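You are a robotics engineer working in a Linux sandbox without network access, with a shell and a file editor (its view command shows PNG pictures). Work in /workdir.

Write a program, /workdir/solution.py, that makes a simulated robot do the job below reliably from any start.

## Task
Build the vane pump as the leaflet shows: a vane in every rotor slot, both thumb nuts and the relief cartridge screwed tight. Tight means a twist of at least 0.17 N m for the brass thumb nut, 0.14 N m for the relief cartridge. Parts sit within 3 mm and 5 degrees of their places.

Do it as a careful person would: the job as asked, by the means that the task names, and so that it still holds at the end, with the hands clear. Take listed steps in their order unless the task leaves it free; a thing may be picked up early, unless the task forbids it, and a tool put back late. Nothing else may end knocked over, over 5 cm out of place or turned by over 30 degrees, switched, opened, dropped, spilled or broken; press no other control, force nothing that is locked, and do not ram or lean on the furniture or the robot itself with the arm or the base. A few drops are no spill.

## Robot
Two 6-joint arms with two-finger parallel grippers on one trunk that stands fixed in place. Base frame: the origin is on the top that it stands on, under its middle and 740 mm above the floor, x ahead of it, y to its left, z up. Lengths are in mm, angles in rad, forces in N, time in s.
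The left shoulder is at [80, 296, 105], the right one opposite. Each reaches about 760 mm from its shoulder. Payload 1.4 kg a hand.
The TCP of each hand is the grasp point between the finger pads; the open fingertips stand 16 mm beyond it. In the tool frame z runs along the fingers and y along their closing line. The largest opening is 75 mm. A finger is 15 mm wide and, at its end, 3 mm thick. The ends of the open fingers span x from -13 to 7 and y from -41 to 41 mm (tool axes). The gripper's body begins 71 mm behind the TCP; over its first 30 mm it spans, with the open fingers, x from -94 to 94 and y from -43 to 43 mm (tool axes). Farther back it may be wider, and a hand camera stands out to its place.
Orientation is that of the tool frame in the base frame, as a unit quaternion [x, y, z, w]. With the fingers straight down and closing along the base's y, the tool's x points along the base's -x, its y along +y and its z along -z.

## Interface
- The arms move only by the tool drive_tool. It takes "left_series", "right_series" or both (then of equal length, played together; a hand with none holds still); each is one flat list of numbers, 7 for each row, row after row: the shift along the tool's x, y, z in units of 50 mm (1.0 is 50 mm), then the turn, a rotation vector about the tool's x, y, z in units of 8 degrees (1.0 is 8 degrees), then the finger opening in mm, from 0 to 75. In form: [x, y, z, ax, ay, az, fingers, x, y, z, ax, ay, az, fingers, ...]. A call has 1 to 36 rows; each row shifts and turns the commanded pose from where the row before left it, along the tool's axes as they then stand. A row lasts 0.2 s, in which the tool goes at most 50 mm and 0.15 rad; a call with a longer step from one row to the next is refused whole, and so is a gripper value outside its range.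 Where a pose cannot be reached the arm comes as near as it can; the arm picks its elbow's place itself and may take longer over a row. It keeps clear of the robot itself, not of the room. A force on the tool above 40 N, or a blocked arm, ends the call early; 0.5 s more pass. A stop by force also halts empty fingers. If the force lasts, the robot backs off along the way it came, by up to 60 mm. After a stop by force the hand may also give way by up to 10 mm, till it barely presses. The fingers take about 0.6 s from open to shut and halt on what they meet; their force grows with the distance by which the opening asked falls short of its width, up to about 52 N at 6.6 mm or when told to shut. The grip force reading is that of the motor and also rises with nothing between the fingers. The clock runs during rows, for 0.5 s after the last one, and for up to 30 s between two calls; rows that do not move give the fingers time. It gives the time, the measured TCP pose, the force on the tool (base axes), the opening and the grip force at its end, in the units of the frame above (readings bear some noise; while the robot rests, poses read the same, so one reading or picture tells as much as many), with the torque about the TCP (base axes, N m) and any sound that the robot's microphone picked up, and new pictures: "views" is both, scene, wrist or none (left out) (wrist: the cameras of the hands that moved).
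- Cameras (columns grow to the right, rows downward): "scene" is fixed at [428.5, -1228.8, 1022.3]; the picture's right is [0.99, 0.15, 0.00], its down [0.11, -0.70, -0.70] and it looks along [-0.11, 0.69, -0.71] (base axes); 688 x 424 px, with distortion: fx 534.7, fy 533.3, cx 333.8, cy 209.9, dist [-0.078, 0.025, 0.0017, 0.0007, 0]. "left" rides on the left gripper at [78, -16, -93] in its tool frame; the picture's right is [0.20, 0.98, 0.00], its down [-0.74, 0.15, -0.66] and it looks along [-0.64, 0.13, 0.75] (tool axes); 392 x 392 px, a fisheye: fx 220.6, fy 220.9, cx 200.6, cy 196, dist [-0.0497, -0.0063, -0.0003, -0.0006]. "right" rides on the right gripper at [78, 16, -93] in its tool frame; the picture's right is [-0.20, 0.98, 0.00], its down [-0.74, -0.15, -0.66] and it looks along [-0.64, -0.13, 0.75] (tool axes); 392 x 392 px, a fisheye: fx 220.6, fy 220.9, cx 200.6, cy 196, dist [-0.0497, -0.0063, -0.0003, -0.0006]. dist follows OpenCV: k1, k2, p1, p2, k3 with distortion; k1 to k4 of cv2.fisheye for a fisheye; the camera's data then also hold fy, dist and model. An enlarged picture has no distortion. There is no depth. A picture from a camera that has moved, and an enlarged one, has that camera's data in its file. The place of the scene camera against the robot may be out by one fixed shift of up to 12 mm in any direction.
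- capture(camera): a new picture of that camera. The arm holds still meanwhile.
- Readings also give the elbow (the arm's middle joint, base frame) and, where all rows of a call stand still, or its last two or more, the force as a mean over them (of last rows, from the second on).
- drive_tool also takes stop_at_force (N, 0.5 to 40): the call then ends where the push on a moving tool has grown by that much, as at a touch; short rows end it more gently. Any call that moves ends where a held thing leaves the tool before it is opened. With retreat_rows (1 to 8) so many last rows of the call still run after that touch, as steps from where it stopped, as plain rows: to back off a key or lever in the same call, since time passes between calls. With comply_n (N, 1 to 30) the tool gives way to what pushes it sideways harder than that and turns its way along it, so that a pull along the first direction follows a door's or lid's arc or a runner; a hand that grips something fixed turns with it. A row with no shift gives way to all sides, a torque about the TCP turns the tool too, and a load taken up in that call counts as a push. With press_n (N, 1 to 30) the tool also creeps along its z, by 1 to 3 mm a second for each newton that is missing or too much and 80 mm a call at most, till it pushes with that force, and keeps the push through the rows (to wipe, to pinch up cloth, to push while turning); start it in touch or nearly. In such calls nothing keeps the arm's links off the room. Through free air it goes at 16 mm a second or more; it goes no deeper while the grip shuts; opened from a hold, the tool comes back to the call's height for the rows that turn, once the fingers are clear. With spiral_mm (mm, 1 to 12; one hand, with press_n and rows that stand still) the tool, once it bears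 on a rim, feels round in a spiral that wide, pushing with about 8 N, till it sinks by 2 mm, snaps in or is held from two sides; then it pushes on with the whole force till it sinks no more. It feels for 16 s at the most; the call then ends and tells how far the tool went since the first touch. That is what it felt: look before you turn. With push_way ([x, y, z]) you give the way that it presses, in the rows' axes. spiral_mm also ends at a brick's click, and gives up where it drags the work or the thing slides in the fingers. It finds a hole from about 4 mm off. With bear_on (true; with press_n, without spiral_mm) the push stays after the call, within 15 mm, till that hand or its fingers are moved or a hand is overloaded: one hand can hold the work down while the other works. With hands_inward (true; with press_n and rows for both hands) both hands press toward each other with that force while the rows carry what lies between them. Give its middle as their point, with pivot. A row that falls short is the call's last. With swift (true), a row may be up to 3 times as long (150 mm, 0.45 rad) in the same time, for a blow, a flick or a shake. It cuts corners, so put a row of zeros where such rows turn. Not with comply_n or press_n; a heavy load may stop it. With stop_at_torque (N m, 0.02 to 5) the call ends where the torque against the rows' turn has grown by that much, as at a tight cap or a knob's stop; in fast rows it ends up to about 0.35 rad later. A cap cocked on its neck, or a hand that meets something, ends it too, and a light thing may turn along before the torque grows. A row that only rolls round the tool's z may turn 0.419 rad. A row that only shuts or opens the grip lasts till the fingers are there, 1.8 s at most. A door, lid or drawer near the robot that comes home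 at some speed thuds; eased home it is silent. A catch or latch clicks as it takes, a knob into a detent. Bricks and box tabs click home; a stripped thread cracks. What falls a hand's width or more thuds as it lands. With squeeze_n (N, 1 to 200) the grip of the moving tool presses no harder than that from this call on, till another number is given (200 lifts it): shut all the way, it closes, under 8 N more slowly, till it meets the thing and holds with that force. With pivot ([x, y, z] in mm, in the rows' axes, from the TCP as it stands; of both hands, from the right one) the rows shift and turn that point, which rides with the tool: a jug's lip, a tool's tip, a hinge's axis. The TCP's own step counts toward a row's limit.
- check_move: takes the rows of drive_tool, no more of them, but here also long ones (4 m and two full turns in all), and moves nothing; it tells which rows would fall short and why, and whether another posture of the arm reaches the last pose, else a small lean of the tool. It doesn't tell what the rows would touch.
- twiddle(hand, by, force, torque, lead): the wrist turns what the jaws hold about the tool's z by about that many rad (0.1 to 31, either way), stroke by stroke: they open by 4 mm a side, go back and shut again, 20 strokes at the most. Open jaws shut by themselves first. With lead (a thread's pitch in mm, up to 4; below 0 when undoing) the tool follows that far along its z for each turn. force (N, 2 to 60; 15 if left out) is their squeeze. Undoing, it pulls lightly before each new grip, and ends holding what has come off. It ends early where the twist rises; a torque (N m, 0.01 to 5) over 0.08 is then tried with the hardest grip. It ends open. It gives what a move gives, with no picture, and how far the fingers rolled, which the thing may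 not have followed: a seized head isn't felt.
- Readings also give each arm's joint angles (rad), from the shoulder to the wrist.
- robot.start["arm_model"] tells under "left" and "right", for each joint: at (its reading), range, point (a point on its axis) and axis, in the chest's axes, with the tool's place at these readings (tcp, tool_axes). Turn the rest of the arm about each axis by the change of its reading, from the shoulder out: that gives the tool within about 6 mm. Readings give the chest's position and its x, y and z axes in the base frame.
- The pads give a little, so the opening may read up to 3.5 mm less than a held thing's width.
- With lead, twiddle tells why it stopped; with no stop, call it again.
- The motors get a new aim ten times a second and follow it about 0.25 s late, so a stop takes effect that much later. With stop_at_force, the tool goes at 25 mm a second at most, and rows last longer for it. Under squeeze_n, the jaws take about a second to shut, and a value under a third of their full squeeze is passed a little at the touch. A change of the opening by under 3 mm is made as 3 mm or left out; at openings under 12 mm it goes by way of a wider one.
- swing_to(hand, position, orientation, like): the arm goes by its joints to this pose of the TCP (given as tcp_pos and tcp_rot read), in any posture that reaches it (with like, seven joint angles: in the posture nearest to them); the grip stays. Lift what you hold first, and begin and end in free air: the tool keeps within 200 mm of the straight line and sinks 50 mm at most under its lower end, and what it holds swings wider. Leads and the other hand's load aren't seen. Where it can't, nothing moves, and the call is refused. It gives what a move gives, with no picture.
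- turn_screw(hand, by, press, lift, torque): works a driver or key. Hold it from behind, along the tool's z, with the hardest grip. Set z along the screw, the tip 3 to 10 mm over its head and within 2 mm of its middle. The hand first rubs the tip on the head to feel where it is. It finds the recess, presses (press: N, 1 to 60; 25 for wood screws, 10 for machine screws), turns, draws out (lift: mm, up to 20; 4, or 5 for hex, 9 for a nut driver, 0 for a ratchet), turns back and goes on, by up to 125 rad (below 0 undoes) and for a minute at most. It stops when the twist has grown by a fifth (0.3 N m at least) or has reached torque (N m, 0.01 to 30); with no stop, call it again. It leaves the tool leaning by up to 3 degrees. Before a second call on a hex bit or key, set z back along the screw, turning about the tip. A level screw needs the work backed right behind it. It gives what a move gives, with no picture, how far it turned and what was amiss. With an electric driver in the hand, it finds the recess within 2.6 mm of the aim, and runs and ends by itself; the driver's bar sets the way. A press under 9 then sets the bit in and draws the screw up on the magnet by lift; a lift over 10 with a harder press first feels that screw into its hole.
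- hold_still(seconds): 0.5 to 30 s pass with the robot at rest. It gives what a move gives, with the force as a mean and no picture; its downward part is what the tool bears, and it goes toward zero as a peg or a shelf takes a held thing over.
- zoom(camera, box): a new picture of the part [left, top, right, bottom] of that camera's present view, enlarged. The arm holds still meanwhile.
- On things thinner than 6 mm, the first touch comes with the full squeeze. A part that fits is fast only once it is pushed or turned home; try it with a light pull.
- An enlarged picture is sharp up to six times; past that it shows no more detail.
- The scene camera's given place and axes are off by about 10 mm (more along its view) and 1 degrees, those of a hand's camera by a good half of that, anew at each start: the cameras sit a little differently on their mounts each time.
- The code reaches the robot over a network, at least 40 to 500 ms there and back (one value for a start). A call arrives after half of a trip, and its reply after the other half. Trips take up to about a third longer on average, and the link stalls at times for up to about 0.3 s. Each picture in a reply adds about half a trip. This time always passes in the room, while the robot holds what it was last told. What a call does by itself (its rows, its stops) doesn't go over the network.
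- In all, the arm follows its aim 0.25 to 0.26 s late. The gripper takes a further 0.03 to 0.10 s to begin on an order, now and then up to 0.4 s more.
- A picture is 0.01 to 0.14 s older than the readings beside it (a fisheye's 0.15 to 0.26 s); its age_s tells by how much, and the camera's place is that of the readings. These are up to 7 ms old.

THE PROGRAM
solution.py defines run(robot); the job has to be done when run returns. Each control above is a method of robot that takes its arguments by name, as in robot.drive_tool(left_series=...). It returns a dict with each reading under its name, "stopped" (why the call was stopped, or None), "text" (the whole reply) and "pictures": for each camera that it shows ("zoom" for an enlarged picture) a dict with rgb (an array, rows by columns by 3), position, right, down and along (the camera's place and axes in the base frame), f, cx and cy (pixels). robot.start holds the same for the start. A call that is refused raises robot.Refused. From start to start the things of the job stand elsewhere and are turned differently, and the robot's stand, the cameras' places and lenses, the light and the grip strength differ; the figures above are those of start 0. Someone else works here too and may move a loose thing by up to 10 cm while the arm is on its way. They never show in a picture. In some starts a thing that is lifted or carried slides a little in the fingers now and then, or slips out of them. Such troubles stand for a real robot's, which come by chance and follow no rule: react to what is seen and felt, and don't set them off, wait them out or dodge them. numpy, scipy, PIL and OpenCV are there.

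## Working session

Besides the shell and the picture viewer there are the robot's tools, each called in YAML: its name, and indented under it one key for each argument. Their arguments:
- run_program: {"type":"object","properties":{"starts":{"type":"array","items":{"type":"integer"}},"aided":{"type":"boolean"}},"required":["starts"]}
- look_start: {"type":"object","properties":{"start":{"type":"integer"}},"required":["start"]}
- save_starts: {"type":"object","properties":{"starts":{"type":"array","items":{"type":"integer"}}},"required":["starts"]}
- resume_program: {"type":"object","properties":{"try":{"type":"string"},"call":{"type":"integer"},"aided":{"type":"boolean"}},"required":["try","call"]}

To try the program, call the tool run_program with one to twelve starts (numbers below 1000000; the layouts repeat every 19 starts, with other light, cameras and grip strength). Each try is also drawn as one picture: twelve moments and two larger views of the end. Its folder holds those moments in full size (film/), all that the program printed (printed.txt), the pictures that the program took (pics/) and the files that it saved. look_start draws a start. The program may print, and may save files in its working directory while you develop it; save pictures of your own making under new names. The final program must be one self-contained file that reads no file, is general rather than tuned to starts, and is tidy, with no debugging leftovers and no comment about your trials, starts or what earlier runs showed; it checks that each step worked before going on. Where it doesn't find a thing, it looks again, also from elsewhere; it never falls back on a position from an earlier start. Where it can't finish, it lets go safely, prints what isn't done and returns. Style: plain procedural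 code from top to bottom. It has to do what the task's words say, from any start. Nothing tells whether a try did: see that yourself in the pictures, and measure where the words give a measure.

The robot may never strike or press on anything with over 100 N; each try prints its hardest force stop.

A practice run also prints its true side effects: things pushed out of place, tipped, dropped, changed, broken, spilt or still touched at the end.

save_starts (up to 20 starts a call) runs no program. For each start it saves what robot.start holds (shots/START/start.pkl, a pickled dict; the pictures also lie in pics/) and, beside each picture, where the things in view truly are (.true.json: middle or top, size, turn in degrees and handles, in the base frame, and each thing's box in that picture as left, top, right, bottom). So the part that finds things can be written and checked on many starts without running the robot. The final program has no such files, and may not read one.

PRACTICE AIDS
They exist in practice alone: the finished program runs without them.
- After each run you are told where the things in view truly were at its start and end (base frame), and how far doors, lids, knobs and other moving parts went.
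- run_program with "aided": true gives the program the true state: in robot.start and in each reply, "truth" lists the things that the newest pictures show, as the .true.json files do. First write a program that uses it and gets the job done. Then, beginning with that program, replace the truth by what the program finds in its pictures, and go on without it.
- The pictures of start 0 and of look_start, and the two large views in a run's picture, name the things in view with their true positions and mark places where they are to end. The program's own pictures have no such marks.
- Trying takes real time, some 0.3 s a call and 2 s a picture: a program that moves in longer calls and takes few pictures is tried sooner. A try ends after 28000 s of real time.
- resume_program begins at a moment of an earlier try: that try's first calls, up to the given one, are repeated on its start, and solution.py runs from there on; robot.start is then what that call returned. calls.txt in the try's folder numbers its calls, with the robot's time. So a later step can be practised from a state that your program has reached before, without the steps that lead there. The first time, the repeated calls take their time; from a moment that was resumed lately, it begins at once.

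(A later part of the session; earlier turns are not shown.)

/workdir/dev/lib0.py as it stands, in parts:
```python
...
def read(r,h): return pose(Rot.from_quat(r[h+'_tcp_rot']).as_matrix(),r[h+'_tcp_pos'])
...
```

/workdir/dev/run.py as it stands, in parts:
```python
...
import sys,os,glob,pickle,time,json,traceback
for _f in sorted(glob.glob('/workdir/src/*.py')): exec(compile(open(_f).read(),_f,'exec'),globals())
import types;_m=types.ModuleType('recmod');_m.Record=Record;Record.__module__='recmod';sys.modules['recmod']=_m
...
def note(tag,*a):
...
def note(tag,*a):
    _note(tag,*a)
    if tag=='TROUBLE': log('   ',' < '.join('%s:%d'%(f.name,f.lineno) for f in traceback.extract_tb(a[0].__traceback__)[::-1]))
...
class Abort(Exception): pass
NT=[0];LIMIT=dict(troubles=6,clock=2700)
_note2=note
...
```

```bash
cd /workdir; cat src/j_screw.py src/k_run.py; cat dev/ed.py; cat dev/t34.py
```

```text
# ---------------------------------------------------------------- screwing
# The hand stands upright over the thing and turns it in strokes; its yaw falls as it tightens.

def hand_at(thing, yaw, sink=0.):
    G = grasps_of(thing.kind, (0,))[0].G if thing.in_hand is None else inv(thing.in_hand)
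    return shift(*thing.T[:3, 3] - sink * UP) @ rot_z(yaw) @ G


def stroke_yaws(arm, thing):
    """The yaws of the longest stroke for which the open hand has room."""
    room = room_for(arm, opening_for(thing.kind.width, 7), [thing], 0)
    best, run = [], []
    for yaw in np.arange(4 * PI, 0, -0.12):
        q = joints_for(arm, hand_at(thing, yaw))
        run = run + [yaw] if slack(arm, q) > 0.03 and gaps(arm, q, room).min() > 2 else []
        best = max(best, run, key=len)
    if len(best) < 10:
        raise Trouble('the hand has no room to turn the ' + thing.kind.name)
    return np.array(best)


def turn_through(arm, thing, yaws, sink=0., **options):
    return follow(arm, [joints_for(arm, hand_at(thing, yaw, sink)) for yaw in yaws], **options)


def yaws_passed(arm, thing, yaws):
    now = yaw_of(hand_pose(arm) @ inv(hand_at(thing, 0)))
    return int(abs(wrap(yaws - now)).argmin())


def run_down(arm, thing, yaws):
    """Makes a stroke. Tells whether the thing came to bear."""
    near = (inv(thing.holder.T @ thing.seat) @ thing.T)[2, 3] < 2.8
    try:
        turn_through(arm, thing, yaws, 1.5, **{'stop_at_torque': 0.1} if near else {})
    except Trouble as trouble:
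        note('stroke stopped', trouble, world.reply[arm.name + '_ft_torque'])
        return True
    note('stroke', near, (inv(thing.holder.T @ thing.seat) @ thing.T)[2, 3], world.reply[arm.name + '_ft_torque'], world.reply[arm.name + '_contact_force'])
    return world.reply[arm.name + '_ft_torque'][2] > 0.2


def open_round(arm, thing):
    send(arm, [arm.read + arm.bias])
    set_grip(arm, opening_for(thing.kind.width, 7))
    anchor(arm)


def turn_back(arm, thing, yaws, first):
    """Turns the open hand to the yaw number first, and centres it on the thing."""
    now = yaws_passed(arm, thing, yaws)
    turn_through(arm, thing, [*yaws[first:now][::-1], *yaws[now:first], yaws[first], yaws[first]])
    sight_or_lose(arm, thing, 4)
    settle(arm, joints_for(arm, hand_at(thing, yaws[first])), (0, 0, 14), (1.5, 1.3, 0.035, 0.2), 4)


def close_on(arm, thing, squeeze):
    send(arm, [arm.aim], 0, squeeze_n=squeeze)
    if abs(arm.width - thing.kind.width + 1) > 3:
        raise Trouble('the fingers did not close on the ' + thing.kind.name)


def twist_felt(arm, thing, yaw):
    return turn_through(arm, thing, [yaw] * 2)[arm.name + '_ft_torque'][2]


def tighten(arm, thing, yaw):
    """Turns on by small steps with the hardest grip. Returns the twist that was reached, less the joint's friction."""
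    friction = min(np.mean([twist_felt(arm, thing, yaw - step) for step in (0.04, 0.07, 0.1)]), 0.1)
    close_on(arm, thing, 200)
    felt, most = [], 0
    for step in np.arange(0.13, 0.9, 0.035):
        felt.append(twist_felt(arm, thing, yaw - step) - friction)
        most = max(most, sum(felt[-3:]) / 3)
        if most > 2 * thing.kind.tight:
            break
    note('tighten', friction, np.array(felt))
    return most


def screw_home(arm, thing, yaws):
    """With the open hand round the thing, runs it down and tightens it."""
    rolls = [abs(joints_for(arm, hand_at(thing, yaw))[5] - 0.4) for yaw in yaws[:-8]]
    easy, bears = int(np.argmin(rolls)), False
    for _ in range(int(60 / np.ptp(yaws)) + 4):
        turn_back(arm, thing, yaws, easy if bears else 0)
        if bears:
            tight, bears = tighten(arm, thing, yaws[easy]) > 1.4 * thing.kind.tight, False
        else:
            close_on(arm, thing, 30)
            tight, bears = False, run_down(arm, thing, yaws[1:])
        open_round(arm, thing)
        if tight:
            return
    raise Trouble('the %s does not get tight' % thing.kind.name)


def screw_tight(thing):
    """Screws a thing that stands on its thread down to its seat."""
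    arm = world.main
    make_way(arm)
    thing.T = thing.holder.T @ thing.seat
    yaws = stroke_yaws(arm, thing)
    travel(arm, joints_for(arm, hand_at(thing, yaws[0], -35)), opening_for(thing.kind.width, 7))
    height_on_seat(thing)
    line(arm, hand_at(thing, yaws[0]), 6)
    screw_home(arm, thing, yaws)
    lift(arm, 30)
    if height_on_seat(thing) > 2.5:
        raise Trouble('the %s has not gone all the way down' % thing.kind.name)


def start_nut(S):
    """Sets a nut on its stud and turns it till a pull shows that the thread has caught."""
    arm, pump = world.main, world.pump
    nut = min(look_for(NUT), key=lambda nut: norm(nut.T[:3, 3] - arm.base))
    fetch(nut, pump, [S @ rot_z(a) for a in NUT.turns])
    for _ in range(4):
        nut.T = pump.T @ shift(0, 0, NUT.drop) @ S
        yaws = stroke_yaws(arm, nut)
        start = S @ rot_z(yaws[0] - yaw_of(pump.T))
        carry_over(arm, pump.T @ start, NUT.entry + 12)
        seat = offer(arm, pump, start, NUT.entry)
        nut.T = shift(0, 0, height_over(arm, seat)) @ seat
        turn_through(arm, nut, yaws[1:], 1.5)
        before = height_over(arm, seat)
        dip(arm, -7)
        note('pulled', before, height_over(arm, seat))
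        if height_over(arm, seat) < before + 2.5 and holds(arm):
            return leave_on_seat()
        lift(arm, 10)
    raise Trouble('the thread of the thumb nut does not catch')


def fit_nut(x):
    S = shift(x, 0, COVER_TOP)
    if not fitted_at(NUT, S):
        start_nut(S)
    screw_tight(fitted_at(NUT, S))


def fit_cartridge():
    if not fitted(CARTRIDGE):
        seats = [shift(PORT_X, 0, PORT_FOOT) @ rot_z(k * PI / 8) for k in range(16)]
        fit_part(look_for(CARTRIDGE)[0], world.pump, seats)
    screw_tight(fitted(CARTRIDGE)[0])


# ---------------------------------------------------------------- the job

def look_round():
    """Finds the pump, chooses the arm that builds it, and finds the parts."""
    if not world.things:
        find_pump_and_leaflet()
    world.main, world.helper = sorted(world.arms, key=lambda arm: norm(arm.base - world.pump.T[:3, 3]))
    make_way(world.main)
    sight_leaflet(world.main)
    kinds = [kind for kind, *_ in SOUGHT]
    for arm in (world.main, world.helper):
        if any(map(missing, kinds)):
            make_way(arm)
            survey(arm, kinds)


def free_hand(arm):
    """After trouble: empties the hand without dropping anything, and draws it clear."""
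    anchor(arm)
    thing = arm.held
    if thing is None:
        if arm.grip == 0:
            set_grip(arm, arm.width + 14)
        if hand_pose(arm)[2, 3] < 140:
            lift(arm, 35)
        return
    if thing.holder is not None and holds(arm):
        seat = thing.holder.T @ thing.seat
        lower_to(arm, seat, thing.kind.entry + 12)
        if height_over(arm, seat) > thing.kind.entry + 4:
            thing.holder = None
    if thing.holder is not None and thing.holder.kind is not HOLDER:
        leave_on_seat()
    elif holds(arm):
        put_back(arm)
    else:
        lose(release(arm))
        lift(arm, 35)


def attempt(step, *arguments):
    """Does a step, and does it again after trouble. Tells whether it worked."""
    for again in range(7):
        try:
            for arm in world.arms if again else ():
                free_hand(arm)
            step(*arguments)
            return True
        except (Trouble, world.robot.Refused, ValueError) as trouble:
            note('TROUBLE', trouble)
            print('Trouble: %s.' % trouble)
    return False


def withdraw():
    for arm in world.arms:
        free_hand(arm)
    for arm in world.arms:
        park(arm)


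def lay_down():
    """The last resort: lowers what a hand still holds till it is borne, and lets it go there."""
    for arm in world.arms:
        if arm.held is not None:
            anchor(arm)
            dip_till_borne(arm, shift(0, 0, arm.held.kind.rest))
            let_go(arm, 35)


STEPS = [('getting the arms ready', ready_arms), ('finding the parts', look_round),
         ('port plate', stack, PLATE, BODY_TOP), ('rotor', stack, ROTOR, PLATE_TOP), ('cam ring', stack, RING, PLATE_TOP),
         *[('vane %d' % number, fit_vane, number) for number in range(1, 9)], ('cover', stack, COVER, RING_TOP),
         ('first thumb nut', fit_nut, -STUD_X), ('second thumb nut', fit_nut, STUD_X), ('relief cartridge', fit_cartridge)]


def run(robot):
    prepare(robot)
    to_do = list(STEPS)
    while to_do and attempt(*to_do[0][1:]):
        to_do.pop(0)
    if not attempt(withdraw):
        attempt(lay_down)
    print('Not done: %s.' % ', '.join(name for name, *_ in to_do) if to_do else 'The pump is built.')
def sub(f,a,b,n=1):
    p='/workdir/src/'+f+'.py';s=open(p).read()
    assert s.count(a)>=1,('not found',f,a[:60])
    assert n!=1 or s.count(a)==1,('ambiguous',f,a[:60])
    open(p,'w').write(s.replace(a,b))
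def swap(f,name,new):
    """replaces the function name by the text new"""
    import re
    p='/workdir/src/'+f+'.py';s=open(p).read()
    m=re.search(r'^def %s\(.*?(?=^\S|\Z)'%name,s,re.S|re.M) 
    a=m.start();m2=re.compile(r'\n\n\n(?=\S)|\n*\Z').search(s,a)
    open(p,'w').write(s[:a]+new.strip('\n')+s[m2.start():] if new else s[:a]+s[m2.end():])
exec(open('/workdir/dev/t21.py').read().split("if __name__")[0])
for n in sorted(PL):
    print(n,'pump',PL[n][0][:2,3].round(),round(yaw_of(PL[n][0])/DEG),'leaf',PL[n][1][:2,3].round(),round(yaw_of(PL[n][1])/DEG),' '.join('%s(%d,%d)'%(a.split()[-1][:4],x,y) for a,x,y,_ in true_list(n) if a!='vane'))
```

```bash
cd /workdir; cat > dev/build.py <<'EOF'
"""Builds the self-contained program from src/."""
import glob,re,ast,sys
src=''.join(open(f).read() for f in sorted(glob.glob('/workdir/src/*.py')))
src=re.sub(r'\n\ndef note\(\*_\):\n    pass\n','',src)
tree=ast.parse(src);drop=set()
for n in ast.walk(tree):
    if isinstance(n,ast.Expr) and isinstance(n.value,ast.Call) and getattr(n.value.func,'id','')=='note':
        drop|=set(range(n.lineno,n.end_lineno+1))
out=''.join(l for i,l in enumerate(src.splitlines(True),1) if i not in drop)
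out=re.sub(r'\n{4,}','\n\n\n',out)
ast.parse(out)
assert 'note(' not in out
open(sys.argv[1] if len(sys.argv)>1 else '/workdir/dev/final.py','w').write(out)
print(len(out.splitlines()),'lines; longest',max(map(len,out.splitlines())))
EOF
python dev/build.py; python -m pyflakes dev/final.py 2>&1 | head; sed -i 's/LIMIT=dict(troubles=6,clock=2700)/LIMIT=dict(troubles=8,clock=3400)/' dev/run.py; grep -n LIMIT= dev/run.py; cd /workdir && python dev/t34.py; df -h /workdir | tail -1; nproc
```

```text
2216 lines; longest 128
python3.13: No module named pyflakes
95:NT=[0];LIMIT=dict(troubles=8,clock=3400)
0 pump [ 314. -177.] -44 leaf [ 479. -128.] -44 plat(174,-200) ring(303,-33) roto(215,68) cove(147,201) nut(519,-596) nut(356,-396) cart(539,-308) hold(503,-397) hold(629,-325)
1 pump [298. -32.] -88 leaf [521. -27.] -88 plat(317,173) ring(424,68) roto(189,-61) cove(345,316) nut(219,-157) nut(380,-145) cart(397,-297) hold(230,-373) hold(365,-425)
2 pump [ 295. -170.] -90 leaf [ 520. -195.] -90 plat(125,-64) ring(433,-156) roto(369,-14) cove(364,178) nut(98,-175) nut(328,-386) cart(223,-640) hold(188,-466) hold(365,-425)
3 pump [ 331. -181.] -44 leaf [437. -46.] -47 plat(208,-247) ring(240,-3) roto(180,-85) cove(76,95) nut(451,-310) nut(685,-285) cart(590,-335) hold(514,-435) hold(0,900)
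4 pump [ 328. -209.] -44 leaf [496. -59.] -44 plat(251,63) ring(473,-144) roto(197,-105) cove(162,194) nut(317,-28) nut(504,-237) cart(532,-473) hold(394,-421) hold(629,-325)
5 pump [309. -97.] -45 leaf [462.  56.] -48 plat(394,-28) ring(247,-212) roto(130,-12) cove(134,171) nut(618,-465) nut(619,-191) cart(479,-420) hold(373,-331) hold(629,-325)
7 pump [ 322. -180.] -45 leaf [ 523. -108.] -36 plat(172,-101) ring(238,18) roto(471,-187) cove(105,134) nut(544,-515) nut(266,-329) cart(669,-485) hold(422,-413) hold(629,-325)
8 pump [ 327. -162.] -46 leaf [495.  10.] -48 plat(241,-266) ring(422,-19) cove(201,19) nut(316,-455) nut(402,-300) cart(706,-328) hold(493,-267) hold(629,-325) roto(87,124)
9 pump [287. -62.] -90 leaf [513. -83.] -90 plat(282,169) ring(432,-95) roto(126,-46) cove(237,323) nut(451,-455) nut(123,-432) cart(326,-256) hold(365,-425) hold(212,-285)
10 pump [ 298. -136.] -89 leaf [ 487. -149.] -97 plat(75,-147) ring(391,36) roto(215,-37) cove(464,144) nut(400,-154) nut(400,-308) cart(468,-449) hold(193,-447) hold(365,-425)
11 pump [388. 171.] -134 leaf [577.  46.] -134 plat(534,279) ring(473,77) roto(331,306) cove(565,444) nut(52,94) nut(375,-91) cart(30,-91) hold(170,-134) hold(170,67)
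12 pump [ 342. -116.] -45 leaf [479.  24.] -45 plat(473,-94) ring(169,-121) roto(376,-18) cove(245,63) nut(259,-232) nut(669,-220) cart(540,-342) hold(462,-407) hold(629,-325)
13 pump [324. -97.] -45 leaf [495.  47.] -45 plat(178,-224) ring(388,17) roto(202,239) cove(180,-39) nut(591,-229) cart(687,-417) hold(459,-338) hold(629,-325) nut(532,-437)
15 pump [325. -98.] -46 leaf [483.  30.] -51 plat(444,-88) ring(125,-76) roto(331,46) cove(197,231) nut(405,-384) nut(659,-389) cart(441,-239) hold(514,-355) hold(629,-325)
16 pump [388. 171.] -134 leaf [577.  46.] -134 plat(212,244) ring(521,364) roto(446,126) cove(758,373) nut(92,155) nut(335,-151) cart(416,48) hold(170,-134) hold(157,29)
17 pump [ 344. -202.] -45 leaf [514. -58.] -45 plat(183,-57) ring(72,104) roto(209,57) cove(381,-65) nut(498,-277) nut(589,-304) cart(235,-215) hold(318,-397) hold(629,-325)
18 pump [ 322. -195.] -45 leaf [486. -49.] -44 plat(471,-158) ring(108,-44) roto(298,-45) cove(247,171) nut(416,-513) nut(466,-290) cart(523,-327) hold(487,-428) hold(629,-325)
/dev/vda        252G  6.3G   75G   8% /
2
```

run_program:
  starts: [54,73,44,85,84,91,79,58,62,69,78,86]
  aided: true

```text
start 54: the program ran to its end; ended at 767 s after 738 calls; force stops 0; side effects: vane is still touched; picture: runs/031_start54/film.png
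truly, at the start (base frame, mm): bronze port plate middle [212.0, 244.0, 4.0], turned -89.0 degrees; cam ring middle [521.0, 364.0, 12.0], turned -61.0 degrees; slotted rotor middle [446.0, 126.0, 12.0], turned -36.0 degrees; pump vane middle [178.0, 89.0, 16.0], turned -38.0 degrees; pump vane middle [154.0, 57.0, 16.0], turned -38.0 degrees; pump vane middle [129.0, 26.0, 16.0], turned -38.0 degrees; pump vane middle [104.0, -6.0, 16.0], turned -38.0 degrees; pump vane middle [210.0, 64.0, 16.0], turned -38.0 degrees; pump vane middle [185.0, 33.0, 16.0], turned -38.0 degrees; pump vane middle [160.0, 1.0, 16.0], turned -38.0 degrees; pump vane middle [136.0, -30.0, 16.0], turned -38.0 degrees; clear pump cover middle [758.0, 373.0, 6.0], turned 31.0 degrees; brass thumb nut middle [92.0, 155.0, 7.0], turned 38.0 degrees; brass thumb nut middle [335.0, -151.0, 7.0], turned -146.0 degrees; relief cartridge middle [416.0, 48.0, 13.0], turned -26.0 degrees; cartridge holder middle [170.0, -134.0, 9.0], turned -135.0 degrees
truly, at the end (base frame, mm): bronze port plate middle [378.0, 173.0, 48.0], turned -136.0 degrees; cam ring middle [378.0, 173.0, 64.0], turned 45.0 degrees; slotted rotor middle [378.0, 173.0, 64.0], turned -135.0 degrees; pump vane middle [389.0, 164.0, 99.0], turned -45.0 degrees; pump vane middle [393.0, 173.0, 64.0], turned 3.0 degrees; pump vane middle [378.0, 158.0, 64.0], turned 90.0 degrees; clear pump cover middle [758.0, 373.0, 6.0], turned 31.0 degrees; brass thumb nut middle [92.0, 155.0, 7.0], turned 38.0 degrees; brass thumb nut middle [335.0, -151.0, 7.0], turned -146.0 degrees; relief cartridge middle [416.0, 48.0, 13.0], turned -26.0 degrees; leaflet middle [618.0, -13.0, 133.0], turned -139.0 degrees; vane holder middle [155.0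, 25.0, 6.0], turned -129.0 degrees; cartridge holder middle [170.0, -134.0, 9.0], turned -135.0 degrees
~~~~^^^^^^^^^^^^^^^^
  File "/workdir/src/f_look.py", line 224, in sight_thing
    kind, T = thing.kind, levelled(thing.T, thing.T[2, 3] if thing.seen_by is arm else thing.rest)
                          ~~~~~~~~^^^^^^^^^^^^^^^^^^^^^^^^^^^^^^^^^^^^^^^^^^^^^^^^^^^^^^^^^^^^^^^^
  File "/workdir/src/f_look.py", line 82, in levelled
    return shift(*T[:2, 3], z) @ rot_z(yaw_of(T))
           ~~~~~~~~~~~~~~~~~~~~^~~~~~~~~~~~~~~~~~
TypeError: unsupported operand type(s) for *: 'NoneType' and 'float'

start 73: the program ran to its end; ended at 871 s after 711 calls; force stops 0; side effects: vane is still touched; picture: runs/031_start73/film.png
truly, at the start (base frame, mm): bronze port plate middle [212.0, 244.0, 4.0], turned -89.0 degrees; cam ring middle [521.0, 364.0, 12.0], turned -61.0 degrees; slotted rotor middle [446.0, 126.0, 12.0], turned -36.0 degrees; pump vane middle [178.0, 89.0, 16.0], turned -38.0 degrees; pump vane middle [154.0, 57.0, 16.0], turned -38.0 degrees; pump vane middle [129.0, 26.0, 16.0], turned -38.0 degrees; pump vane middle [104.0, -6.0, 16.0], turned -38.0 degrees; pump vane middle [210.0, 64.0, 16.0], turned -38.0 degrees; pump vane middle [185.0, 33.0, 16.0], turned -38.0 degrees; pump vane middle [160.0, 1.0, 16.0], turned -38.0 degrees; pump vane middle [136.0, -30.0, 16.0], turned -38.0 degrees; clear pump cover middle [758.0, 373.0, 6.0], turned 31.0 degrees; brass thumb nut middle [92.0, 155.0, 7.0], turned 38.0 degrees; brass thumb nut middle [335.0, -151.0, 7.0], turned -146.0 degrees; relief cartridge middle [416.0, 48.0, 13.0], turned -26.0 degrees; cartridge holder middle [170.0, -134.0, 9.0], turned -135.0 degrees
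truly, at the end (base frame, mm): bronze port plate middle [378.0, 173.0, 48.0], turned -135.0 degrees; cam ring middle [378.0, 174.0, 64.0], turned 45.0 degrees; slotted rotor middle [378.0, 173.0, 64.0], turned -45.0 degrees; pump vane middle [390.0, 162.0, 101.0], turned -45.0 degrees; pump vane middle [393.0, 173.0, 64.0], turned -1.0 degrees; clear pump cover middle [758.0, 373.0, 6.0], turned 31.0 degrees; brass thumb nut middle [92.0, 155.0, 7.0], turned 38.0 degrees; brass thumb nut middle [335.0, -151.0, 7.0], turned -146.0 degrees; relief cartridge middle [416.0, 48.0, 13.0], turned -26.0 degrees; leaflet middle [618.0, -13.0, 133.0], turned -139.0 degrees; vane holder middle [157.0, 30.0, 6.0], turned -128.0 degrees; cartridge holder middle [170.0, -134.0, 9.0], turned -135.0 degrees
Trouble: the port plate is not where it was.
~~~~^^^^^^^^^^^^^^^^
  File "/workdir/src/f_look.py", line 224, in sight_thing
    kind, T = thing.kind, levelled(thing.T, thing.T[2, 3] if thing.seen_by is arm else thing.rest)
                          ~~~~~~~~^^^^^^^^^^^^^^^^^^^^^^^^^^^^^^^^^^^^^^^^^^^^^^^^^^^^^^^^^^^^^^^^
  File "/workdir/src/f_look.py", line 82, in levelled
    return shift(*T[:2, 3], z) @ rot_z(yaw_of(T))
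           ~~~~~~~~~~~~~~~~~~~~^~~~~~~~~~~~~~~~~~
TypeError: unsupported operand type(s) for *: 'NoneType' and 'float'

start 44: the program ran to its end; ended at 1132 s after 896 calls; force stops 0; side effects: none; picture: runs/031_start44/film.png
truly, at the start (base frame, mm): bronze port plate middle [647.0, 73.0, 4.0], turned 121.0 degrees; cam ring middle [478.0, 159.0, 12.0], turned 113.0 degrees; slotted rotor middle [719.0, -241.0, 12.0], turned -98.0 degrees; pump vane middle [252.0, 148.0, 16.0], turned -50.0 degrees; pump vane middle [191.0, 97.0, 16.0], turned -50.0 degrees; pump vane middle [160.0, 71.0, 16.0], turned -50.0 degrees; pump vane middle [278.0, 117.0, 16.0], turned -50.0 degrees; pump vane middle [247.0, 92.0, 16.0], turned -50.0 degrees; pump vane middle [217.0, 66.0, 16.0], turned -50.0 degrees; pump vane middle [186.0, 40.0, 16.0], turned -50.0 degrees; clear pump cover middle [528.0, -129.0, 6.0], turned 154.0 degrees; brass thumb nut middle [120.0, -177.0, 7.0], turned 120.0 degrees; brass thumb nut middle [343.0, -97.0, 7.0], turned 28.0 degrees; relief cartridge middle [281.0, -113.0, 13.0], turned -95.0 degrees; leaflet middle [537.0, -235.0, 142.0], turned -128.0 degrees; vane holder middle [219.0, 94.0, 6.0], turned -140.0 degrees
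truly, at the end (base frame, mm): bronze port plate middle [440.0, 5.0, 48.0], turned -180.0 degrees; cam ring middle [478.0, 159.0, 12.0], turned 113.0 degrees; slotted rotor middle [719.0, -241.0, 12.0], turned -98.0 degrees; pump vane middle [252.0, 148.0, 16.0], turned -50.0 degrees; pump vane middle [222.0, 122.0, 16.0], turned -50.0 degrees; pump vane middle [191.0, 97.0, 16.0], turned -50.0 degrees; pump vane middle [160.0, 71.0, 16.0], turned -50.0 degrees; pump vane middle [278.0, 117.0, 16.0], turned -50.0 degrees; pump vane middle [247.0, 92.0, 16.0], turned -50.0 degrees; pump vane middle [217.0, 66.0, 16.0], turned -50.0 degrees; pump vane middle [186.0, 40.0, 16.0], turned -50.0 degrees; clear pump cover middle [528.0, -129.0, 6.0], turned 154.0 degrees; brass thumb nut middle [120.0, -177.0, 7.0], turned 120.0 degrees; brass thumb nut middle [343.0, -97.0, 7.0], turned 28.0 degrees; relief cartridge middle [281.0, -113.0, 13.0], turned -95.0 degrees; leaflet middle [470.0, -552.0, 133.0], turned 0.0 degrees
Trouble: the rotor is nowhere to be seen.
Trouble: the rotor is nowhere to be seen.
Trouble: the rotor is nowhere to be seen.
Trouble: the rotor is nowhere to be seen.
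Trouble: the rotor is nowhere to be seen.
Trouble: the rotor is nowhere to be seen.
Trouble: the rotor is nowhere to be seen.
Not done: rotor, cam ring, vane 1, vane 2, vane 3, vane 4, vane 5, vane 6, vane 7, vane 8, cover, first thumb nut, second thumb nut, relief cartridge.

start 85: the program ran to its end; ended at 1974 s after 1576 calls; force stops 0; side effects: none; picture: runs/031_start85/film.png
truly, at the start (base frame, mm): bronze port plate middle [282.0, 169.0, 4.0], turned 113.0 degrees; cam ring middle [432.0, -95.0, 12.0], turned 47.0 degrees; slotted rotor middle [126.0, -46.0, 12.0], turned -75.0 degrees; pump vane middle [178.0, -232.0, 16.0], turned 14.0 degrees; pump vane middle [188.0, -271.0, 16.0], turned 14.0 degrees; pump vane middle [197.0, -309.0, 16.0], turned 14.0 degrees; pump vane middle [207.0, -348.0, 16.0], turned 14.0 degrees; pump vane middle [217.0, -222.0, 16.0], turned 14.0 degrees; pump vane middle [226.0, -261.0, 16.0], turned 14.0 degrees; pump vane middle [236.0, -300.0, 16.0], turned 14.0 degrees; pump vane middle [245.0, -339.0, 16.0], turned 14.0 degrees; clear pump cover middle [237.0, 323.0, 6.0], turned 28.0 degrees; brass thumb nut middle [451.0, -455.0, 7.0], turned 3.0 degrees; relief cartridge middle [326.0, -256.0, 13.0], turned -27.0 degrees; cartridge holder middle [365.0, -425.0, 9.0], turned -90.0 degrees; vane holder middle [212.0, -285.0, 6.0], turned -76.0 degrees
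truly, at the end (base frame, mm): bronze port plate middle [295.0, -60.0, 48.0], turned 90.0 degrees; cam ring middle [295.0, -60.0, 64.0], turned 90.0 degrees; slotted rotor middle [295.0, -60.0, 64.0], turned -90.0 degrees; clear pump cover middle [296.0, -60.0, 82.0], turned -90.0 degrees; brass thumb nut middle [295.0, -20.0, 95.0], turned 164.0 degrees; brass thumb nut middle [295.0, -100.0, 95.0], turned -116.0 degrees; relief cartridge middle [295.0, -152.0, 39.0], turned -68.0 degrees; vane holder middle [214.0, -286.0, 6.0], turned -76.0 degrees; cartridge holder middle [365.0, -425.0, 9.0], turned -90.0 degrees
Trouble: the vane does not go into a pocket.
The pump is built.

start 84: the program ran to its end; ended at 1572 s after 1103 calls; force stops 0; side effects: none; picture: runs/031_start84/film.png
truly, at the start (base frame, mm): bronze port plate middle [241.0, -266.0, 4.0], turned -114.0 degrees; cam ring middle [422.0, -19.0, 12.0], turned 36.0 degrees; slotted rotor middle [87.0, 124.0, 12.0], turned 128.0 degrees; pump vane middle [433.0, -247.0, 16.0], turned 53.0 degrees; pump vane middle [465.0, -271.0, 16.0], turned 53.0 degrees; pump vane middle [497.0, -295.0, 16.0], turned 53.0 degrees; pump vane middle [529.0, -319.0, 16.0], turned 53.0 degrees; pump vane middle [457.0, -215.0, 16.0], turned 53.0 degrees; pump vane middle [489.0, -239.0, 16.0], turned 53.0 degrees; pump vane middle [521.0, -263.0, 16.0], turned 53.0 degrees; pump vane middle [553.0, -287.0, 16.0], turned 53.0 degrees; clear pump cover middle [201.0, 19.0, 6.0], turned 25.0 degrees; brass thumb nut middle [316.0, -455.0, 7.0], turned -163.0 degrees; brass thumb nut middle [402.0, -300.0, 7.0], turned -160.0 degrees; relief cartridge middle [706.0, -328.0, 13.0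], turned -133.0 degrees; vane holder middle [493.0, -267.0, 6.0], turned -37.0 degrees
truly, at the end (base frame, mm): bronze port plate middle [322.0, -117.0, 48.0], turned 135.0 degrees; cam ring middle [322.0, -117.0, 64.0], turned -45.0 degrees; slotted rotor middle [321.0, -117.0, 64.0], turned -135.0 degrees; pump vane middle [334.0, -129.0, 64.0], turned -43.0 degrees; pump vane middle [321.0, -133.0, 64.0], turned 90.0 degrees; pump vane middle [332.0, -106.0, 64.0], turned 44.0 degrees; clear pump cover middle [321.0, -117.0, 82.0], turned -45.0 degrees; brass thumb nut middle [293.0, -88.0, 95.0], turned -12.0 degrees; brass thumb nut middle [350.0, -145.0, 95.0], turned -33.0 degrees; relief cartridge middle [706.0, -328.0, 13.0], turned -133.0 degrees; cartridge holder middle [636.0, -326.0, 9.0], turned -45.0 degrees; vane holder middle [494.0, -266.0, 6.0], turned -37.0 degrees; leaflet middle [559.0, 97.0, 133.0], turned -46.0 degrees
Trouble: the rotor does not come in line with its seat.
Trouble: the right arm fell short.
Trouble: the right arm fell short.
Trouble: the right arm fell short.
Trouble: the vane is not where it was.
Trouble: the relief cartridge is not where it was.
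Trouble: the relief cartridge is not where it was.
ere it was

During handling of the above exception, another exception occurred:

Traceback (most recent call last):
  File "<string>", line 75, in run
  File "/workdir/src/k_run.py", line 82, in run
    while to_do and attempt(*to_do[0][1:]):
                    ~~~~~~~^^^^^^^^^^^^^^^
  File "<string>", line 84, in attempt
  File "/workdir/src/k_run.py", line 52, in attempt
    note('TROUBLE', trouble)
    ~~~~^^^^^^^^^^^^^^^^^^^^
  File "<string>", line 100, in note
<run_path>.Abort: dev abort

start 91: the program ran to its end; ended at 1254 s after 877 calls; force stops 0; side effects: none; picture: runs/031_start91/film.png
truly, at the start (base frame, mm): bronze port plate middle [444.0, -88.0, 4.0], turned -123.0 degrees; cam ring middle [125.0, -76.0, 12.0], turned 103.0 degrees; slotted rotor middle [331.0, 46.0, 12.0], turned -118.0 degrees; pump vane middle [454.0, -337.0, 16.0], turned 55.0 degrees; pump vane middle [487.0, -360.0, 16.0], turned 55.0 degrees; pump vane middle [519.0, -383.0, 16.0], turned 55.0 degrees; pump vane middle [552.0, -406.0, 16.0], turned 55.0 degrees; pump vane middle [477.0, -305.0, 16.0], turned 55.0 degrees; pump vane middle [510.0, -327.0, 16.0], turned 55.0 degrees; pump vane middle [542.0, -350.0, 16.0], turned 55.0 degrees; pump vane middle [575.0, -373.0, 16.0], turned 55.0 degrees; clear pump cover middle [197.0, 231.0, 6.0], turned -151.0 degrees; brass thumb nut middle [405.0, -384.0, 7.0], turned 118.0 degrees; brass thumb nut middle [659.0, -389.0, 7.0], turned -109.0 degrees; relief cartridge middle [441.0, -239.0, 13.0], turned -129.0 degrees; vane holder middle [514.0, -355.0, 6.0], turned -35.0 degrees
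truly, at the end (base frame, mm): bronze port plate middle [322.0, -117.0, 48.0], turned 135.0 degrees; cam ring middle [322.0, -117.0, 64.0], turned 135.0 degrees; slotted rotor middle [322.0, -117.0, 64.0], turned -135.0 degrees; pump vane middle [310.0, -106.0, 64.0], turned -45.0 degrees; pump vane middle [310.0, -128.0, 64.0], turned 47.0 degrees; pump vane middle [321.0, -133.0, 64.0], turned -91.0 degrees; pump vane middle [321.0, -102.0, 64.0], turned 91.0 degrees; pump vane middle [336.0, -117.0, 64.0], turned 180.0 degrees; pump vane middle [332.0, -128.0, 64.0], turned 135.0 degrees; clear pump cover middle [322.0, -117.0, 82.0], turned -44.0 degrees; brass thumb nut middle [293.0, -88.0, 95.0], turned -95.0 degrees; brass thumb nut middle [659.0, -389.0, 7.0], turned -109.0 degrees; relief cartridge middle [441.0, -239.0, 13.0], turned -129.0 degrees; vane holder middle [515.0, -356.0, 6.0], turned -35.0 degrees; cartridge holder middle [629.0, -325.0, 9.0], turned -45.0 degrees
Trouble: the right arm fell short.
Trouble: the right arm fell short.
Trouble: the right arm fell short.
Trouble: the right arm fell short.
Trouble: the right arm fell short.
Trouble: the right arm fell short.
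Trouble: the right arm fell short.
Not done: second thumb nut, relief cartridge.

start 79: the program ran to its end; ended at 1716 s after 1232 calls; force stops 0; side effects: none; picture: runs/031_start79/film.png
truly, at the start (base frame, mm): bronze port plate middle [208.0, -247.0, 4.0], turned 46.0 degrees; cam ring middle [240.0, -3.0, 12.0], turned -50.0 degrees; slotted rotor middle [180.0, -85.0, 12.0], turned -17.0 degrees; pump vane middle [471.0, -388.0, 16.0], turned 24.0 degrees; pump vane middle [488.0, -425.0, 16.0], turned 24.0 degrees; pump vane middle [504.0, -461.0, 16.0], turned 24.0 degrees; pump vane middle [520.0, -498.0, 16.0], turned 24.0 degrees; pump vane middle [508.0, -372.0, 16.0], turned 24.0 degrees; pump vane middle [524.0, -409.0, 16.0], turned 24.0 degrees; pump vane middle [541.0, -445.0, 16.0], turned 24.0 degrees; pump vane middle [557.0, -482.0, 16.0], turned 24.0 degrees; clear pump cover middle [76.0, 95.0, 6.0], turned 48.0 degrees; brass thumb nut middle [451.0, -310.0, 7.0], turned 122.0 degrees; brass thumb nut middle [685.0, -285.0, 7.0], turned -46.0 degrees; relief cartridge middle [590.0, -335.0, 13.0], turned -152.0 degrees; leaflet middle [504.0, 4.0, 133.0], turned -48.0 degrees
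truly, at the end (base frame, mm): bronze port plate middle [322.0, -188.0, 48.0], turned -45.0 degrees; cam ring middle [322.0, -188.0, 64.0], turned 135.0 degrees; slotted rotor middle [321.0, -187.0, 64.0], turned -45.0 degrees; pump vane middle [321.0, -203.0, 64.0], turned 90.0 degrees; pump vane middle [321.0, -172.0, 64.0], turned 90.0 degrees; pump vane middle [332.0, -199.0, 64.0], turned -45.0 degrees; pump vane middle [311.0, -197.0, 64.0], turned 45.0 degrees; pump vane middle [309.0, -175.0, 64.0], turned -46.0 degrees; pump vane middle [304.0, -187.0, 64.0], turned 2.0 degrees; pump vane middle [337.0, -188.0, 64.0], turned 0.0 degrees; pump vane middle [332.0, -177.0, 64.0], turned 46.0 degrees; clear pump cover middle [321.0, -187.0, 82.0], turned -45.0 degrees; brass thumb nut middle [293.0, -159.0, 95.0], turned -128.0 degrees; brass thumb nut middle [350.0, -216.0, 95.0], turned 60.0 degrees; relief cartridge middle [387.0, -252.0, 39.0], turned -171.0 degrees; vane holder middle [515.0, -436.0, 6.0], turned -65.0 degrees
Trouble: the fingers did not get round the thumb nut.
The pump is built.

start 58: the program ran to its end; ended at 1794 s after 1575 calls; force stops 0; side effects: none; picture: runs/031_start58/film.png
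truly, at the start (base frame, mm): bronze port plate middle [317.0, 173.0, 4.0], turned -5.0 degrees; cam ring middle [424.0, 68.0, 12.0], turned -161.0 degrees; slotted rotor middle [189.0, -61.0, 12.0], turned 152.0 degrees; pump vane middle [211.0, -313.0, 16.0], turned -1.0 degrees; pump vane middle [211.0, -353.0, 16.0], turned -1.0 degrees; pump vane middle [210.0, -393.0, 16.0], turned -1.0 degrees; pump vane middle [210.0, -433.0, 16.0], turned -1.0 degrees; pump vane middle [251.0, -313.0, 16.0], turned -1.0 degrees; pump vane middle [251.0, -353.0, 16.0], turned -1.0 degrees; pump vane middle [250.0, -393.0, 16.0], turned -1.0 degrees; pump vane middle [250.0, -433.0, 16.0], turned -1.0 degrees; clear pump cover middle [345.0, 316.0, 6.0], turned -149.0 degrees; brass thumb nut middle [219.0, -157.0, 7.0], turned 33.0 degrees; brass thumb nut middle [380.0, -145.0, 7.0], turned 39.0 degrees; relief cartridge middle [397.0, -297.0, 13.0], turned 148.0 degrees; vane holder middle [230.0, -373.0, 6.0], turned -91.0 degrees
truly, at the end (base frame, mm): bronze port plate middle [295.0, -60.0, 48.0], turned -90.0 degrees; cam ring middle [295.0, -60.0, 64.0], turned -90.0 degrees; slotted rotor middle [295.0, -60.0, 64.0], turned 90.0 degrees; clear pump cover middle [295.0, -60.0, 82.0], turned 90.0 degrees; brass thumb nut middle [295.0, -20.0, 95.0], turned -169.0 degrees; brass thumb nut middle [295.0, -100.0, 95.0], turned 142.0 degrees; relief cartridge middle [295.0, -152.0, 39.0], turned -171.0 degrees; vane holder middle [231.0, -375.0, 6.0], turned -91.0 degrees; cartridge holder middle [365.0, -425.0, 9.0], turned -90.0 degrees
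Trouble: the fingers did not get round the port plate.
Trouble: the right arm was stopped: stopped in row 8 (right hand): the held thing left the tool; the commanded pose is now the measured one.
The pump is built.

start 62: the program ran to its end; ended at 1789 s after 1488 calls; force stops 0; side effects: none; picture: runs/031_start62/film.png
truly, at the start (base frame, mm): bronze port plate middle [394.0, -28.0, 4.0], turned 19.0 degrees; cam ring middle [247.0, -212.0, 12.0], turned 19.0 degrees; slotted rotor middle [130.0, -12.0, 12.0], turned 112.0 degrees; pump vane middle [311.0, -343.0, 16.0], turned 82.0 degrees; pump vane middle [350.0, -348.0, 16.0], turned 82.0 degrees; pump vane middle [390.0, -354.0, 16.0], turned 82.0 degrees; pump vane middle [429.0, -359.0, 16.0], turned 82.0 degrees; pump vane middle [316.0, -303.0, 16.0], turned 82.0 degrees; pump vane middle [356.0, -309.0, 16.0], turned 82.0 degrees; pump vane middle [395.0, -314.0, 16.0], turned 82.0 degrees; pump vane middle [435.0, -320.0, 16.0], turned 82.0 degrees; clear pump cover middle [134.0, 171.0, 6.0], turned 82.0 degrees; brass thumb nut middle [618.0, -465.0, 7.0], turned -4.0 degrees; brass thumb nut middle [619.0, -191.0, 7.0], turned 177.0 degrees; relief cartridge middle [479.0, -420.0, 13.0], turned 46.0 degrees; vane holder middle [373.0, -331.0, 6.0], turned -8.0 degrees
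truly, at the end (base frame, mm): bronze port plate middle [322.0, -117.0, 48.0], turned -46.0 degrees; cam ring middle [321.0, -117.0, 64.0], turned -45.0 degrees; slotted rotor middle [321.0, -117.0, 64.0], turned 45.0 degrees; pump vane middle [321.0, -132.0, 64.0], turned -91.0 degrees; clear pump cover middle [322.0, -117.0, 82.0], turned -45.0 degrees; brass thumb nut middle [293.0, -88.0, 95.0], turned 150.0 degrees; brass thumb nut middle [350.0, -145.0, 95.0], turned -83.0 degrees; relief cartridge middle [387.0, -182.0, 39.0], turned -156.0 degrees; vane holder middle [375.0, -332.0, 6.0], turned -8.0 degrees
Trouble: the thumb nut is not where it was.
Trouble: the thumb nut is not where it was.
Trouble: a place is beyond the reach of the right arm.
Trouble: the thumb nut is not where it was.
Trouble: the thumb nut is not where it was.
Trouble: the right arm fell short.
The pump is built.

start 69: the program ran to its end; ended at 1655 s after 1178 calls; force stops 0; side effects: none; picture: runs/031_start69/film.png
truly, at the start (base frame, mm): bronze port plate middle [473.0, -94.0, 4.0], turned 100.0 degrees; cam ring middle [169.0, -121.0, 12.0], turned 60.0 degrees; slotted rotor middle [376.0, -18.0, 12.0], turned 77.0 degrees; pump vane middle [400.0, -399.0, 16.0], turned 64.0 degrees; pump vane middle [436.0, -416.0, 16.0], turned 64.0 degrees; pump vane middle [472.0, -434.0, 16.0], turned 64.0 degrees; pump vane middle [417.0, -363.0, 16.0], turned 64.0 degrees; pump vane middle [453.0, -380.0, 16.0], turned 64.0 degrees; clear pump cover middle [245.0, 63.0, 6.0], turned 16.0 degrees; brass thumb nut middle [259.0, -232.0, 7.0], turned 67.0 degrees; brass thumb nut middle [669.0, -220.0, 7.0], turned -84.0 degrees; relief cartridge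 middle [540.0, -342.0, 13.0], turned 35.0 degrees; vane holder middle [462.0, -407.0, 6.0], turned -26.0 degrees; cartridge holder middle [629.0, -325.0, 9.0], turned -45.0 degrees; leaflet middle [530.0, 90.0, 133.0], turned -45.0 degrees; leaflet middle [694.0, 298.0, 133.0], turned 135.0 degrees
truly, at the end (base frame, mm): bronze port plate middle [321.0, -117.0, 48.0], turned 135.0 degrees; cam ring middle [322.0, -117.0, 64.0], turned -45.0 degrees; slotted rotor middle [321.0, -117.0, 64.0], turned 44.0 degrees; pump vane middle [332.0, -128.0, 64.0], turned -46.0 degrees; pump vane middle [321.0, -133.0, 64.0], turned -91.0 degrees; clear pump cover middle [321.0, -117.0, 82.0], turned -45.0 degrees; brass thumb nut middle [293.0, -88.0, 95.0], turned -178.0 degrees; brass thumb nut middle [350.0, -145.0, 95.0], turned 21.0 degrees; relief cartridge middle [387.0, -182.0, 39.0], turned -89.0 degrees; vane holder middle [464.0, -407.0, 6.0], turned -26.0 degrees
The pump is built.

start 78: the program ran to its end; ended at 1949 s after 1424 calls; force stops 0; side effects: none; picture: runs/031_start78/film.png
truly, at the start (base frame, mm): bronze port plate middle [125.0, -64.0, 4.0], turned 153.0 degrees; cam ring middle [433.0, -156.0, 12.0], turned -148.0 degrees; slotted rotor middle [369.0, -14.0, 12.0], turned 106.0 degrees; pump vane middle [139.0, -426.0, 16.0], turned 33.0 degrees; pump vane middle [161.0, -460.0, 16.0], turned 33.0 degrees; pump vane middle [182.0, -493.0, 16.0], turned 33.0 degrees; pump vane middle [204.0, -527.0, 16.0], turned 33.0 degrees; pump vane middle [173.0, -404.0, 16.0], turned 33.0 degrees; pump vane middle [194.0, -438.0, 16.0], turned 33.0 degrees; pump vane middle [216.0, -472.0, 16.0], turned 33.0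 degrees; pump vane middle [238.0, -505.0, 16.0], turned 33.0 degrees; clear pump cover middle [364.0, 178.0, 6.0], turned 66.0 degrees; brass thumb nut middle [98.0, -175.0, 7.0], turned 14.0 degrees; brass thumb nut middle [328.0, -386.0, 7.0], turned -163.0 degrees; relief cartridge middle [223.0, -640.0, 13.0], turned -35.0 degrees; vane holder middle [188.0, -466.0, 6.0], turned -57.0 degrees
truly, at the end (base frame, mm): bronze port plate middle [295.0, -160.0, 48.0], turned 90.0 degrees; cam ring middle [295.0, -160.0, 64.0], turned -90.0 degrees; slotted rotor middle [295.0, -160.0, 64.0], turned 90.0 degrees; pump vane middle [283.0, -149.0, 64.0], turned 136.0 degrees; pump vane middle [310.0, -160.0, 64.0], turned -179.0 degrees; pump vane middle [294.0, -145.0, 64.0], turned -90.0 degrees; pump vane middle [305.0, -171.0, 64.0], turned 135.0 degrees; pump vane middle [285.0, -171.0, 64.0], turned 45.0 degrees; pump vane middle [278.0, -161.0, 64.0], turned 0.0 degrees; pump vane middle [305.0, -150.0, 64.0], turned 46.0 degrees; pump vane middle [295.0, -176.0, 64.0], turned 90.0 degrees; clear pump cover middle [295.0, -160.0, 82.0], turned 90.0 degrees; brass thumb nut middle [295.0, -120.0, 95.0], turned 93.0 degrees; brass thumb nut middle [295.0, -200.0, 95.0], turned -39.0 degrees; relief cartridge middle [295.0, -252.0, 39.0], turned -88.0 degrees; vane holder middle [190.0, -468.0, 6.0], turned -57.0 degrees
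Trouble: the relief cartridge does not go into its place.
The pump is built.

start 86: the program ran to its end; ended at 2368 s after 1265 calls; force stops 0; side effects: none; picture: runs/031_start86/film.png
truly, at the start (base frame, mm): bronze port plate middle [75.0, -147.0, 4.0], turned -45.0 degrees; cam ring middle [391.0, 36.0, 12.0], turned 84.0 degrees; slotted rotor middle [215.0, -37.0, 12.0], turned -40.0 degrees; pump vane middle [171.0, -388.0, 16.0], turned 1.0 degrees; pump vane middle [172.0, -428.0, 16.0], turned 1.0 degrees; pump vane middle [173.0, -468.0, 16.0], turned 1.0 degrees; pump vane middle [174.0, -508.0, 16.0], turned 1.0 degrees; pump vane middle [211.0, -387.0, 16.0], turned 1.0 degrees; pump vane middle [212.0, -427.0, 16.0], turned 1.0 degrees; pump vane middle [213.0, -467.0, 16.0], turned 1.0 degrees; pump vane middle [214.0, -507.0, 16.0], turned 1.0 degrees; clear pump cover middle [464.0, 144.0, 6.0], turned -6.0 degrees; brass thumb nut middle [400.0, -154.0, 7.0], turned -50.0 degrees; brass thumb nut middle [400.0, -308.0, 7.0], turned 10.0 degrees; relief cartridge middle [468.0, -449.0, 13.0], turned 56.0 degrees; vane holder middle [193.0, -447.0, 6.0], turned -89.0 degrees
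truly, at the end (base frame, mm): bronze port plate middle [295.0, -160.0, 48.0], turned -90.0 degrees; cam ring middle [295.0, -160.0, 64.0], turned 90.0 degrees; slotted rotor middle [295.0, -160.0, 64.0], turned -90.0 degrees; pump vane middle [283.0, -149.0, 64.0], turned -45.0 degrees; pump vane middle [278.0, -161.0, 64.0], turned 1.0 degrees; pump vane middle [305.0, -171.0, 64.0], turned -44.0 degrees; pump vane middle [310.0, -160.0, 64.0], turned 1.0 degrees; pump vane middle [284.0, -172.0, 64.0], turned 44.0 degrees; pump vane middle [305.0, -150.0, 64.0], turned 44.0 degrees; pump vane middle [295.0, -146.0, 64.0], turned 89.0 degrees; pump vane middle [294.0, -176.0, 64.0], turned 91.0 degrees; clear pump cover middle [295.0, -160.0, 82.0], turned 90.0 degrees; brass thumb nut middle [295.0, -120.0, 95.0], turned 18.0 degrees; brass thumb nut middle [295.0, -200.0, 95.0], turned 158.0 degrees; relief cartridge middle [295.0, -252.0, 39.0], turned -88.0 degrees; vane holder middle [194.0, -448.0, 6.0], turned -89.0 degrees
Trouble: the thumb nut is not where it was.
Trouble: the relief cartridge does not go into its place.
The pump is built.
```

```bash
cd /workdir; cat dev/tr.sh; tail -45 runs/031_start54/log.txt | cut -c1-220; echo; tail -40 runs/031_start73/log.txt | cut -c1-220
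```

```text
#!/bin/bash
# tr.sh run [before] [max] : log lines before the troubles
grep -v "? \|wide\|CHECKP" runs/$1/log.txt | grep -B${2:-8} -A1 -m${3:-2} TROUBLE | cut -c1-175
 733.0 #190 held vane r f1462 score 0.58 len 791 [ 0.02  0.01  0.01  0.   -0.05 -0.02]
 733.0 #191 vane holder r f135 score 0.54 len 1463 [ 0.16 -0.09 -0.17 -0.16 -0.06  0.22]
 733.0 lined miss 0.7 [ 0.16 -0.97 11.97 -0.   -0.01 -0.01] moved 0.0
 735.0 dipped [-0.21  0.31  1.46  0.02 -0.   -0.01] entry 8 [-1.0, -1.7, 0.5]
 735.0 set down [ 0.34  1.22  0.92  0.03 -0.   -0.01]
 749.4 #192 vane holder l f378 score 0.53 len 2024 [-3.43 -0.89  1.49 -0.35  0.41 -0.55]
 749.4 plan vane tilt 10.000000000000028 [-0.99  0.12  2.04  0.8   0.04  0.27] [-0.38  0.41  1.48  1.09 -0.06 -0.39]
 754.1 #193 vane holder l f709 score 0.51 len 1872 [ 0.26 -1.46 -0.37  0.2   0.07  0.17]
 757.3 #194 vane holder l f548 score 0.49 len 1661 [-0.    0.4  -0.43  0.06 -0.23  0.09]
 759.8 picked vane miss 0.8 [-0.23 -0.31 -0.81  0.   -0.01  0.01] width 3.1 52.2
 762.5 #195 held vane l f1462 score 0.42 len 846 [ 0.24  0.13  1.44 -0.03  0.21  0.25]
 766.9 #196 held vane l f1462 score 0.27 len 844 [ 0.01 -0.02  0.   -0.01 -0.03  0.01]
 766.9 Traceback (most recent call last):
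  File "<string>", line 75, in run
  File "/workdir/src/k_run.py", line 82, in run
    while to_do and attempt(*to_do[0][1:]):
                    ~~~~~~~^^^^^^^^^^^^^^^
  File "<string>", line 84, in attempt
  File "/workdir/src/k_run.py", line 49, in attempt
    step(*arguments)
    ~~~~^^^^^^^^^^^^
  File "/workdir/src/i_job.py", line 240, in fit_vane
    fit_part(vanes[i], rotor, slots[j])
    ~~~~~~~~^^^^^^^^^^^^^^^^^^^^^^^^^^^
  File "/workdir/src/i_job.py", line 201, in fit_part
    if insert(arm, holder, S, kind.entry, kind.drop):
       ~~~~~~^^^^^^^^^^^^^^^^^^^^^^^^^^^^^^^^^^^^^^^
  File "/workdir/src/h_hand.py", line 217, in insert
    seat, last = offer(arm, holder, S, entry), entry - 0.5
                 ~~~~~^^^^^^^^^^^^^^^^^^^^^^^
  File "/workdir/src/h_hand.py", line 200, in offer
    seat, before = sight_seat(arm, holder, S), arm.read
                   ~~~~~~~~~~^^^^^^^^^^^^^^^^
  File "/workdir/src/h_hand.py", line 189, in sight_seat
    if sight_pump(arm) if holder is world.pump else sight_thing(arm, holder, 5):
                                                    ~~~~~~~~~~~^^^^^^^^^^^^^^^^
  File "/workdir/src/f_look.py", line 224, in sight_thing
    kind, T = thing.kind, levelled(thing.T, thing.T[2, 3] if thing.seen_by is arm else thing.rest)
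                          ~~~~~~~~^^^^^^^^^^^^^^^^^^^^^^^^^^^^^^^^^^^^^^^^^^^^^^^^^^^^^^^^^^^^^^^^
  File "/workdir/src/f_look.py", line 82, in levelled
    return shift(*T[:2, 3], z) @ rot_z(yaw_of(T))
           ~~~~~~~~~~~~~~~~~~~~^~~~~~~~~~~~~~~~~~
TypeError: unsupported operand type(s) for *: 'NoneType' and 'float'

 766.9 cpu 132.653387871

 844.9 set down [ 1.88 -0.2  -0.78 -0.   -0.02 -0.01]
 848.7 plan vane tilt 10.000000000000028 [-1.22  0.25  1.89  0.87  0.07  0.48] [-0.38  0.41  1.48  1.09 -0.07 -0.39]
 856.6 #192 vane holder l f744 score 0.48 len 2014 [ 1.73 -1.98  0.38 -0.17 -0.16 -0.2 ]
 860.3 #193 vane holder l f579 score 0.46 len 1742 [-0.26  0.28 -0.01  0.04 -0.05  0.22]
 863.3 picked vane miss 0.3 [ 0.57 -0.14 -0.11  0.   -0.    0.  ] width 2.9 51.7
 866.4 #194 held vane l f1462 score 0.57 len 979 [ 2.22  0.08  0.55  0.09 -0.34  0.16]
 871.0 #195 held vane l f1462 score 0.50 len 980 [ 0.01 -0.02 -0.06 -0.08 -0.11  0.03]
 871.0 Traceback (most recent call last):
  File "<string>", line 75, in run
  File "/workdir/src/k_run.py", line 82, in run
    while to_do and attempt(*to_do[0][1:]):
                    ~~~~~~~^^^^^^^^^^^^^^^
  File "<string>", line 84, in attempt
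  File "/workdir/src/k_run.py", line 49, in attempt
    step(*arguments)
    ~~~~^^^^^^^^^^^^
  File "/workdir/src/i_job.py", line 240, in fit_vane
    fit_part(vanes[i], rotor, slots[j])
    ~~~~~~~~^^^^^^^^^^^^^^^^^^^^^^^^^^^
  File "/workdir/src/i_job.py", line 201, in fit_part
    if insert(arm, holder, S, kind.entry, kind.drop):
       ~~~~~~^^^^^^^^^^^^^^^^^^^^^^^^^^^^^^^^^^^^^^^
  File "/workdir/src/h_hand.py", line 217, in insert
    seat, last = offer(arm, holder, S, entry), entry - 0.5
                 ~~~~~^^^^^^^^^^^^^^^^^^^^^^^
  File "/workdir/src/h_hand.py", line 200, in offer
    seat, before = sight_seat(arm, holder, S), arm.read
                   ~~~~~~~~~~^^^^^^^^^^^^^^^^
  File "/workdir/src/h_hand.py", line 189, in sight_seat
    if sight_pump(arm) if holder is world.pump else sight_thing(arm, holder, 5):
                                                    ~~~~~~~~~~~^^^^^^^^^^^^^^^^
  File "/workdir/src/f_look.py", line 224, in sight_thing
    kind, T = thing.kind, levelled(thing.T, thing.T[2, 3] if thing.seen_by is arm else thing.rest)
                          ~~~~~~~~^^^^^^^^^^^^^^^^^^^^^^^^^^^^^^^^^^^^^^^^^^^^^^^^^^^^^^^^^^^^^^^^
  File "/workdir/src/f_look.py", line 82, in levelled
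    return shift(*T[:2, 3], z) @ rot_z(yaw_of(T))
           ~~~~~~~~~~~~~~~~~~~~^~~~~~~~~~~~~~~~~~
TypeError: unsupported operand type(s) for *: 'NoneType' and 'float'

 871.0 cpu 120.898182396
```

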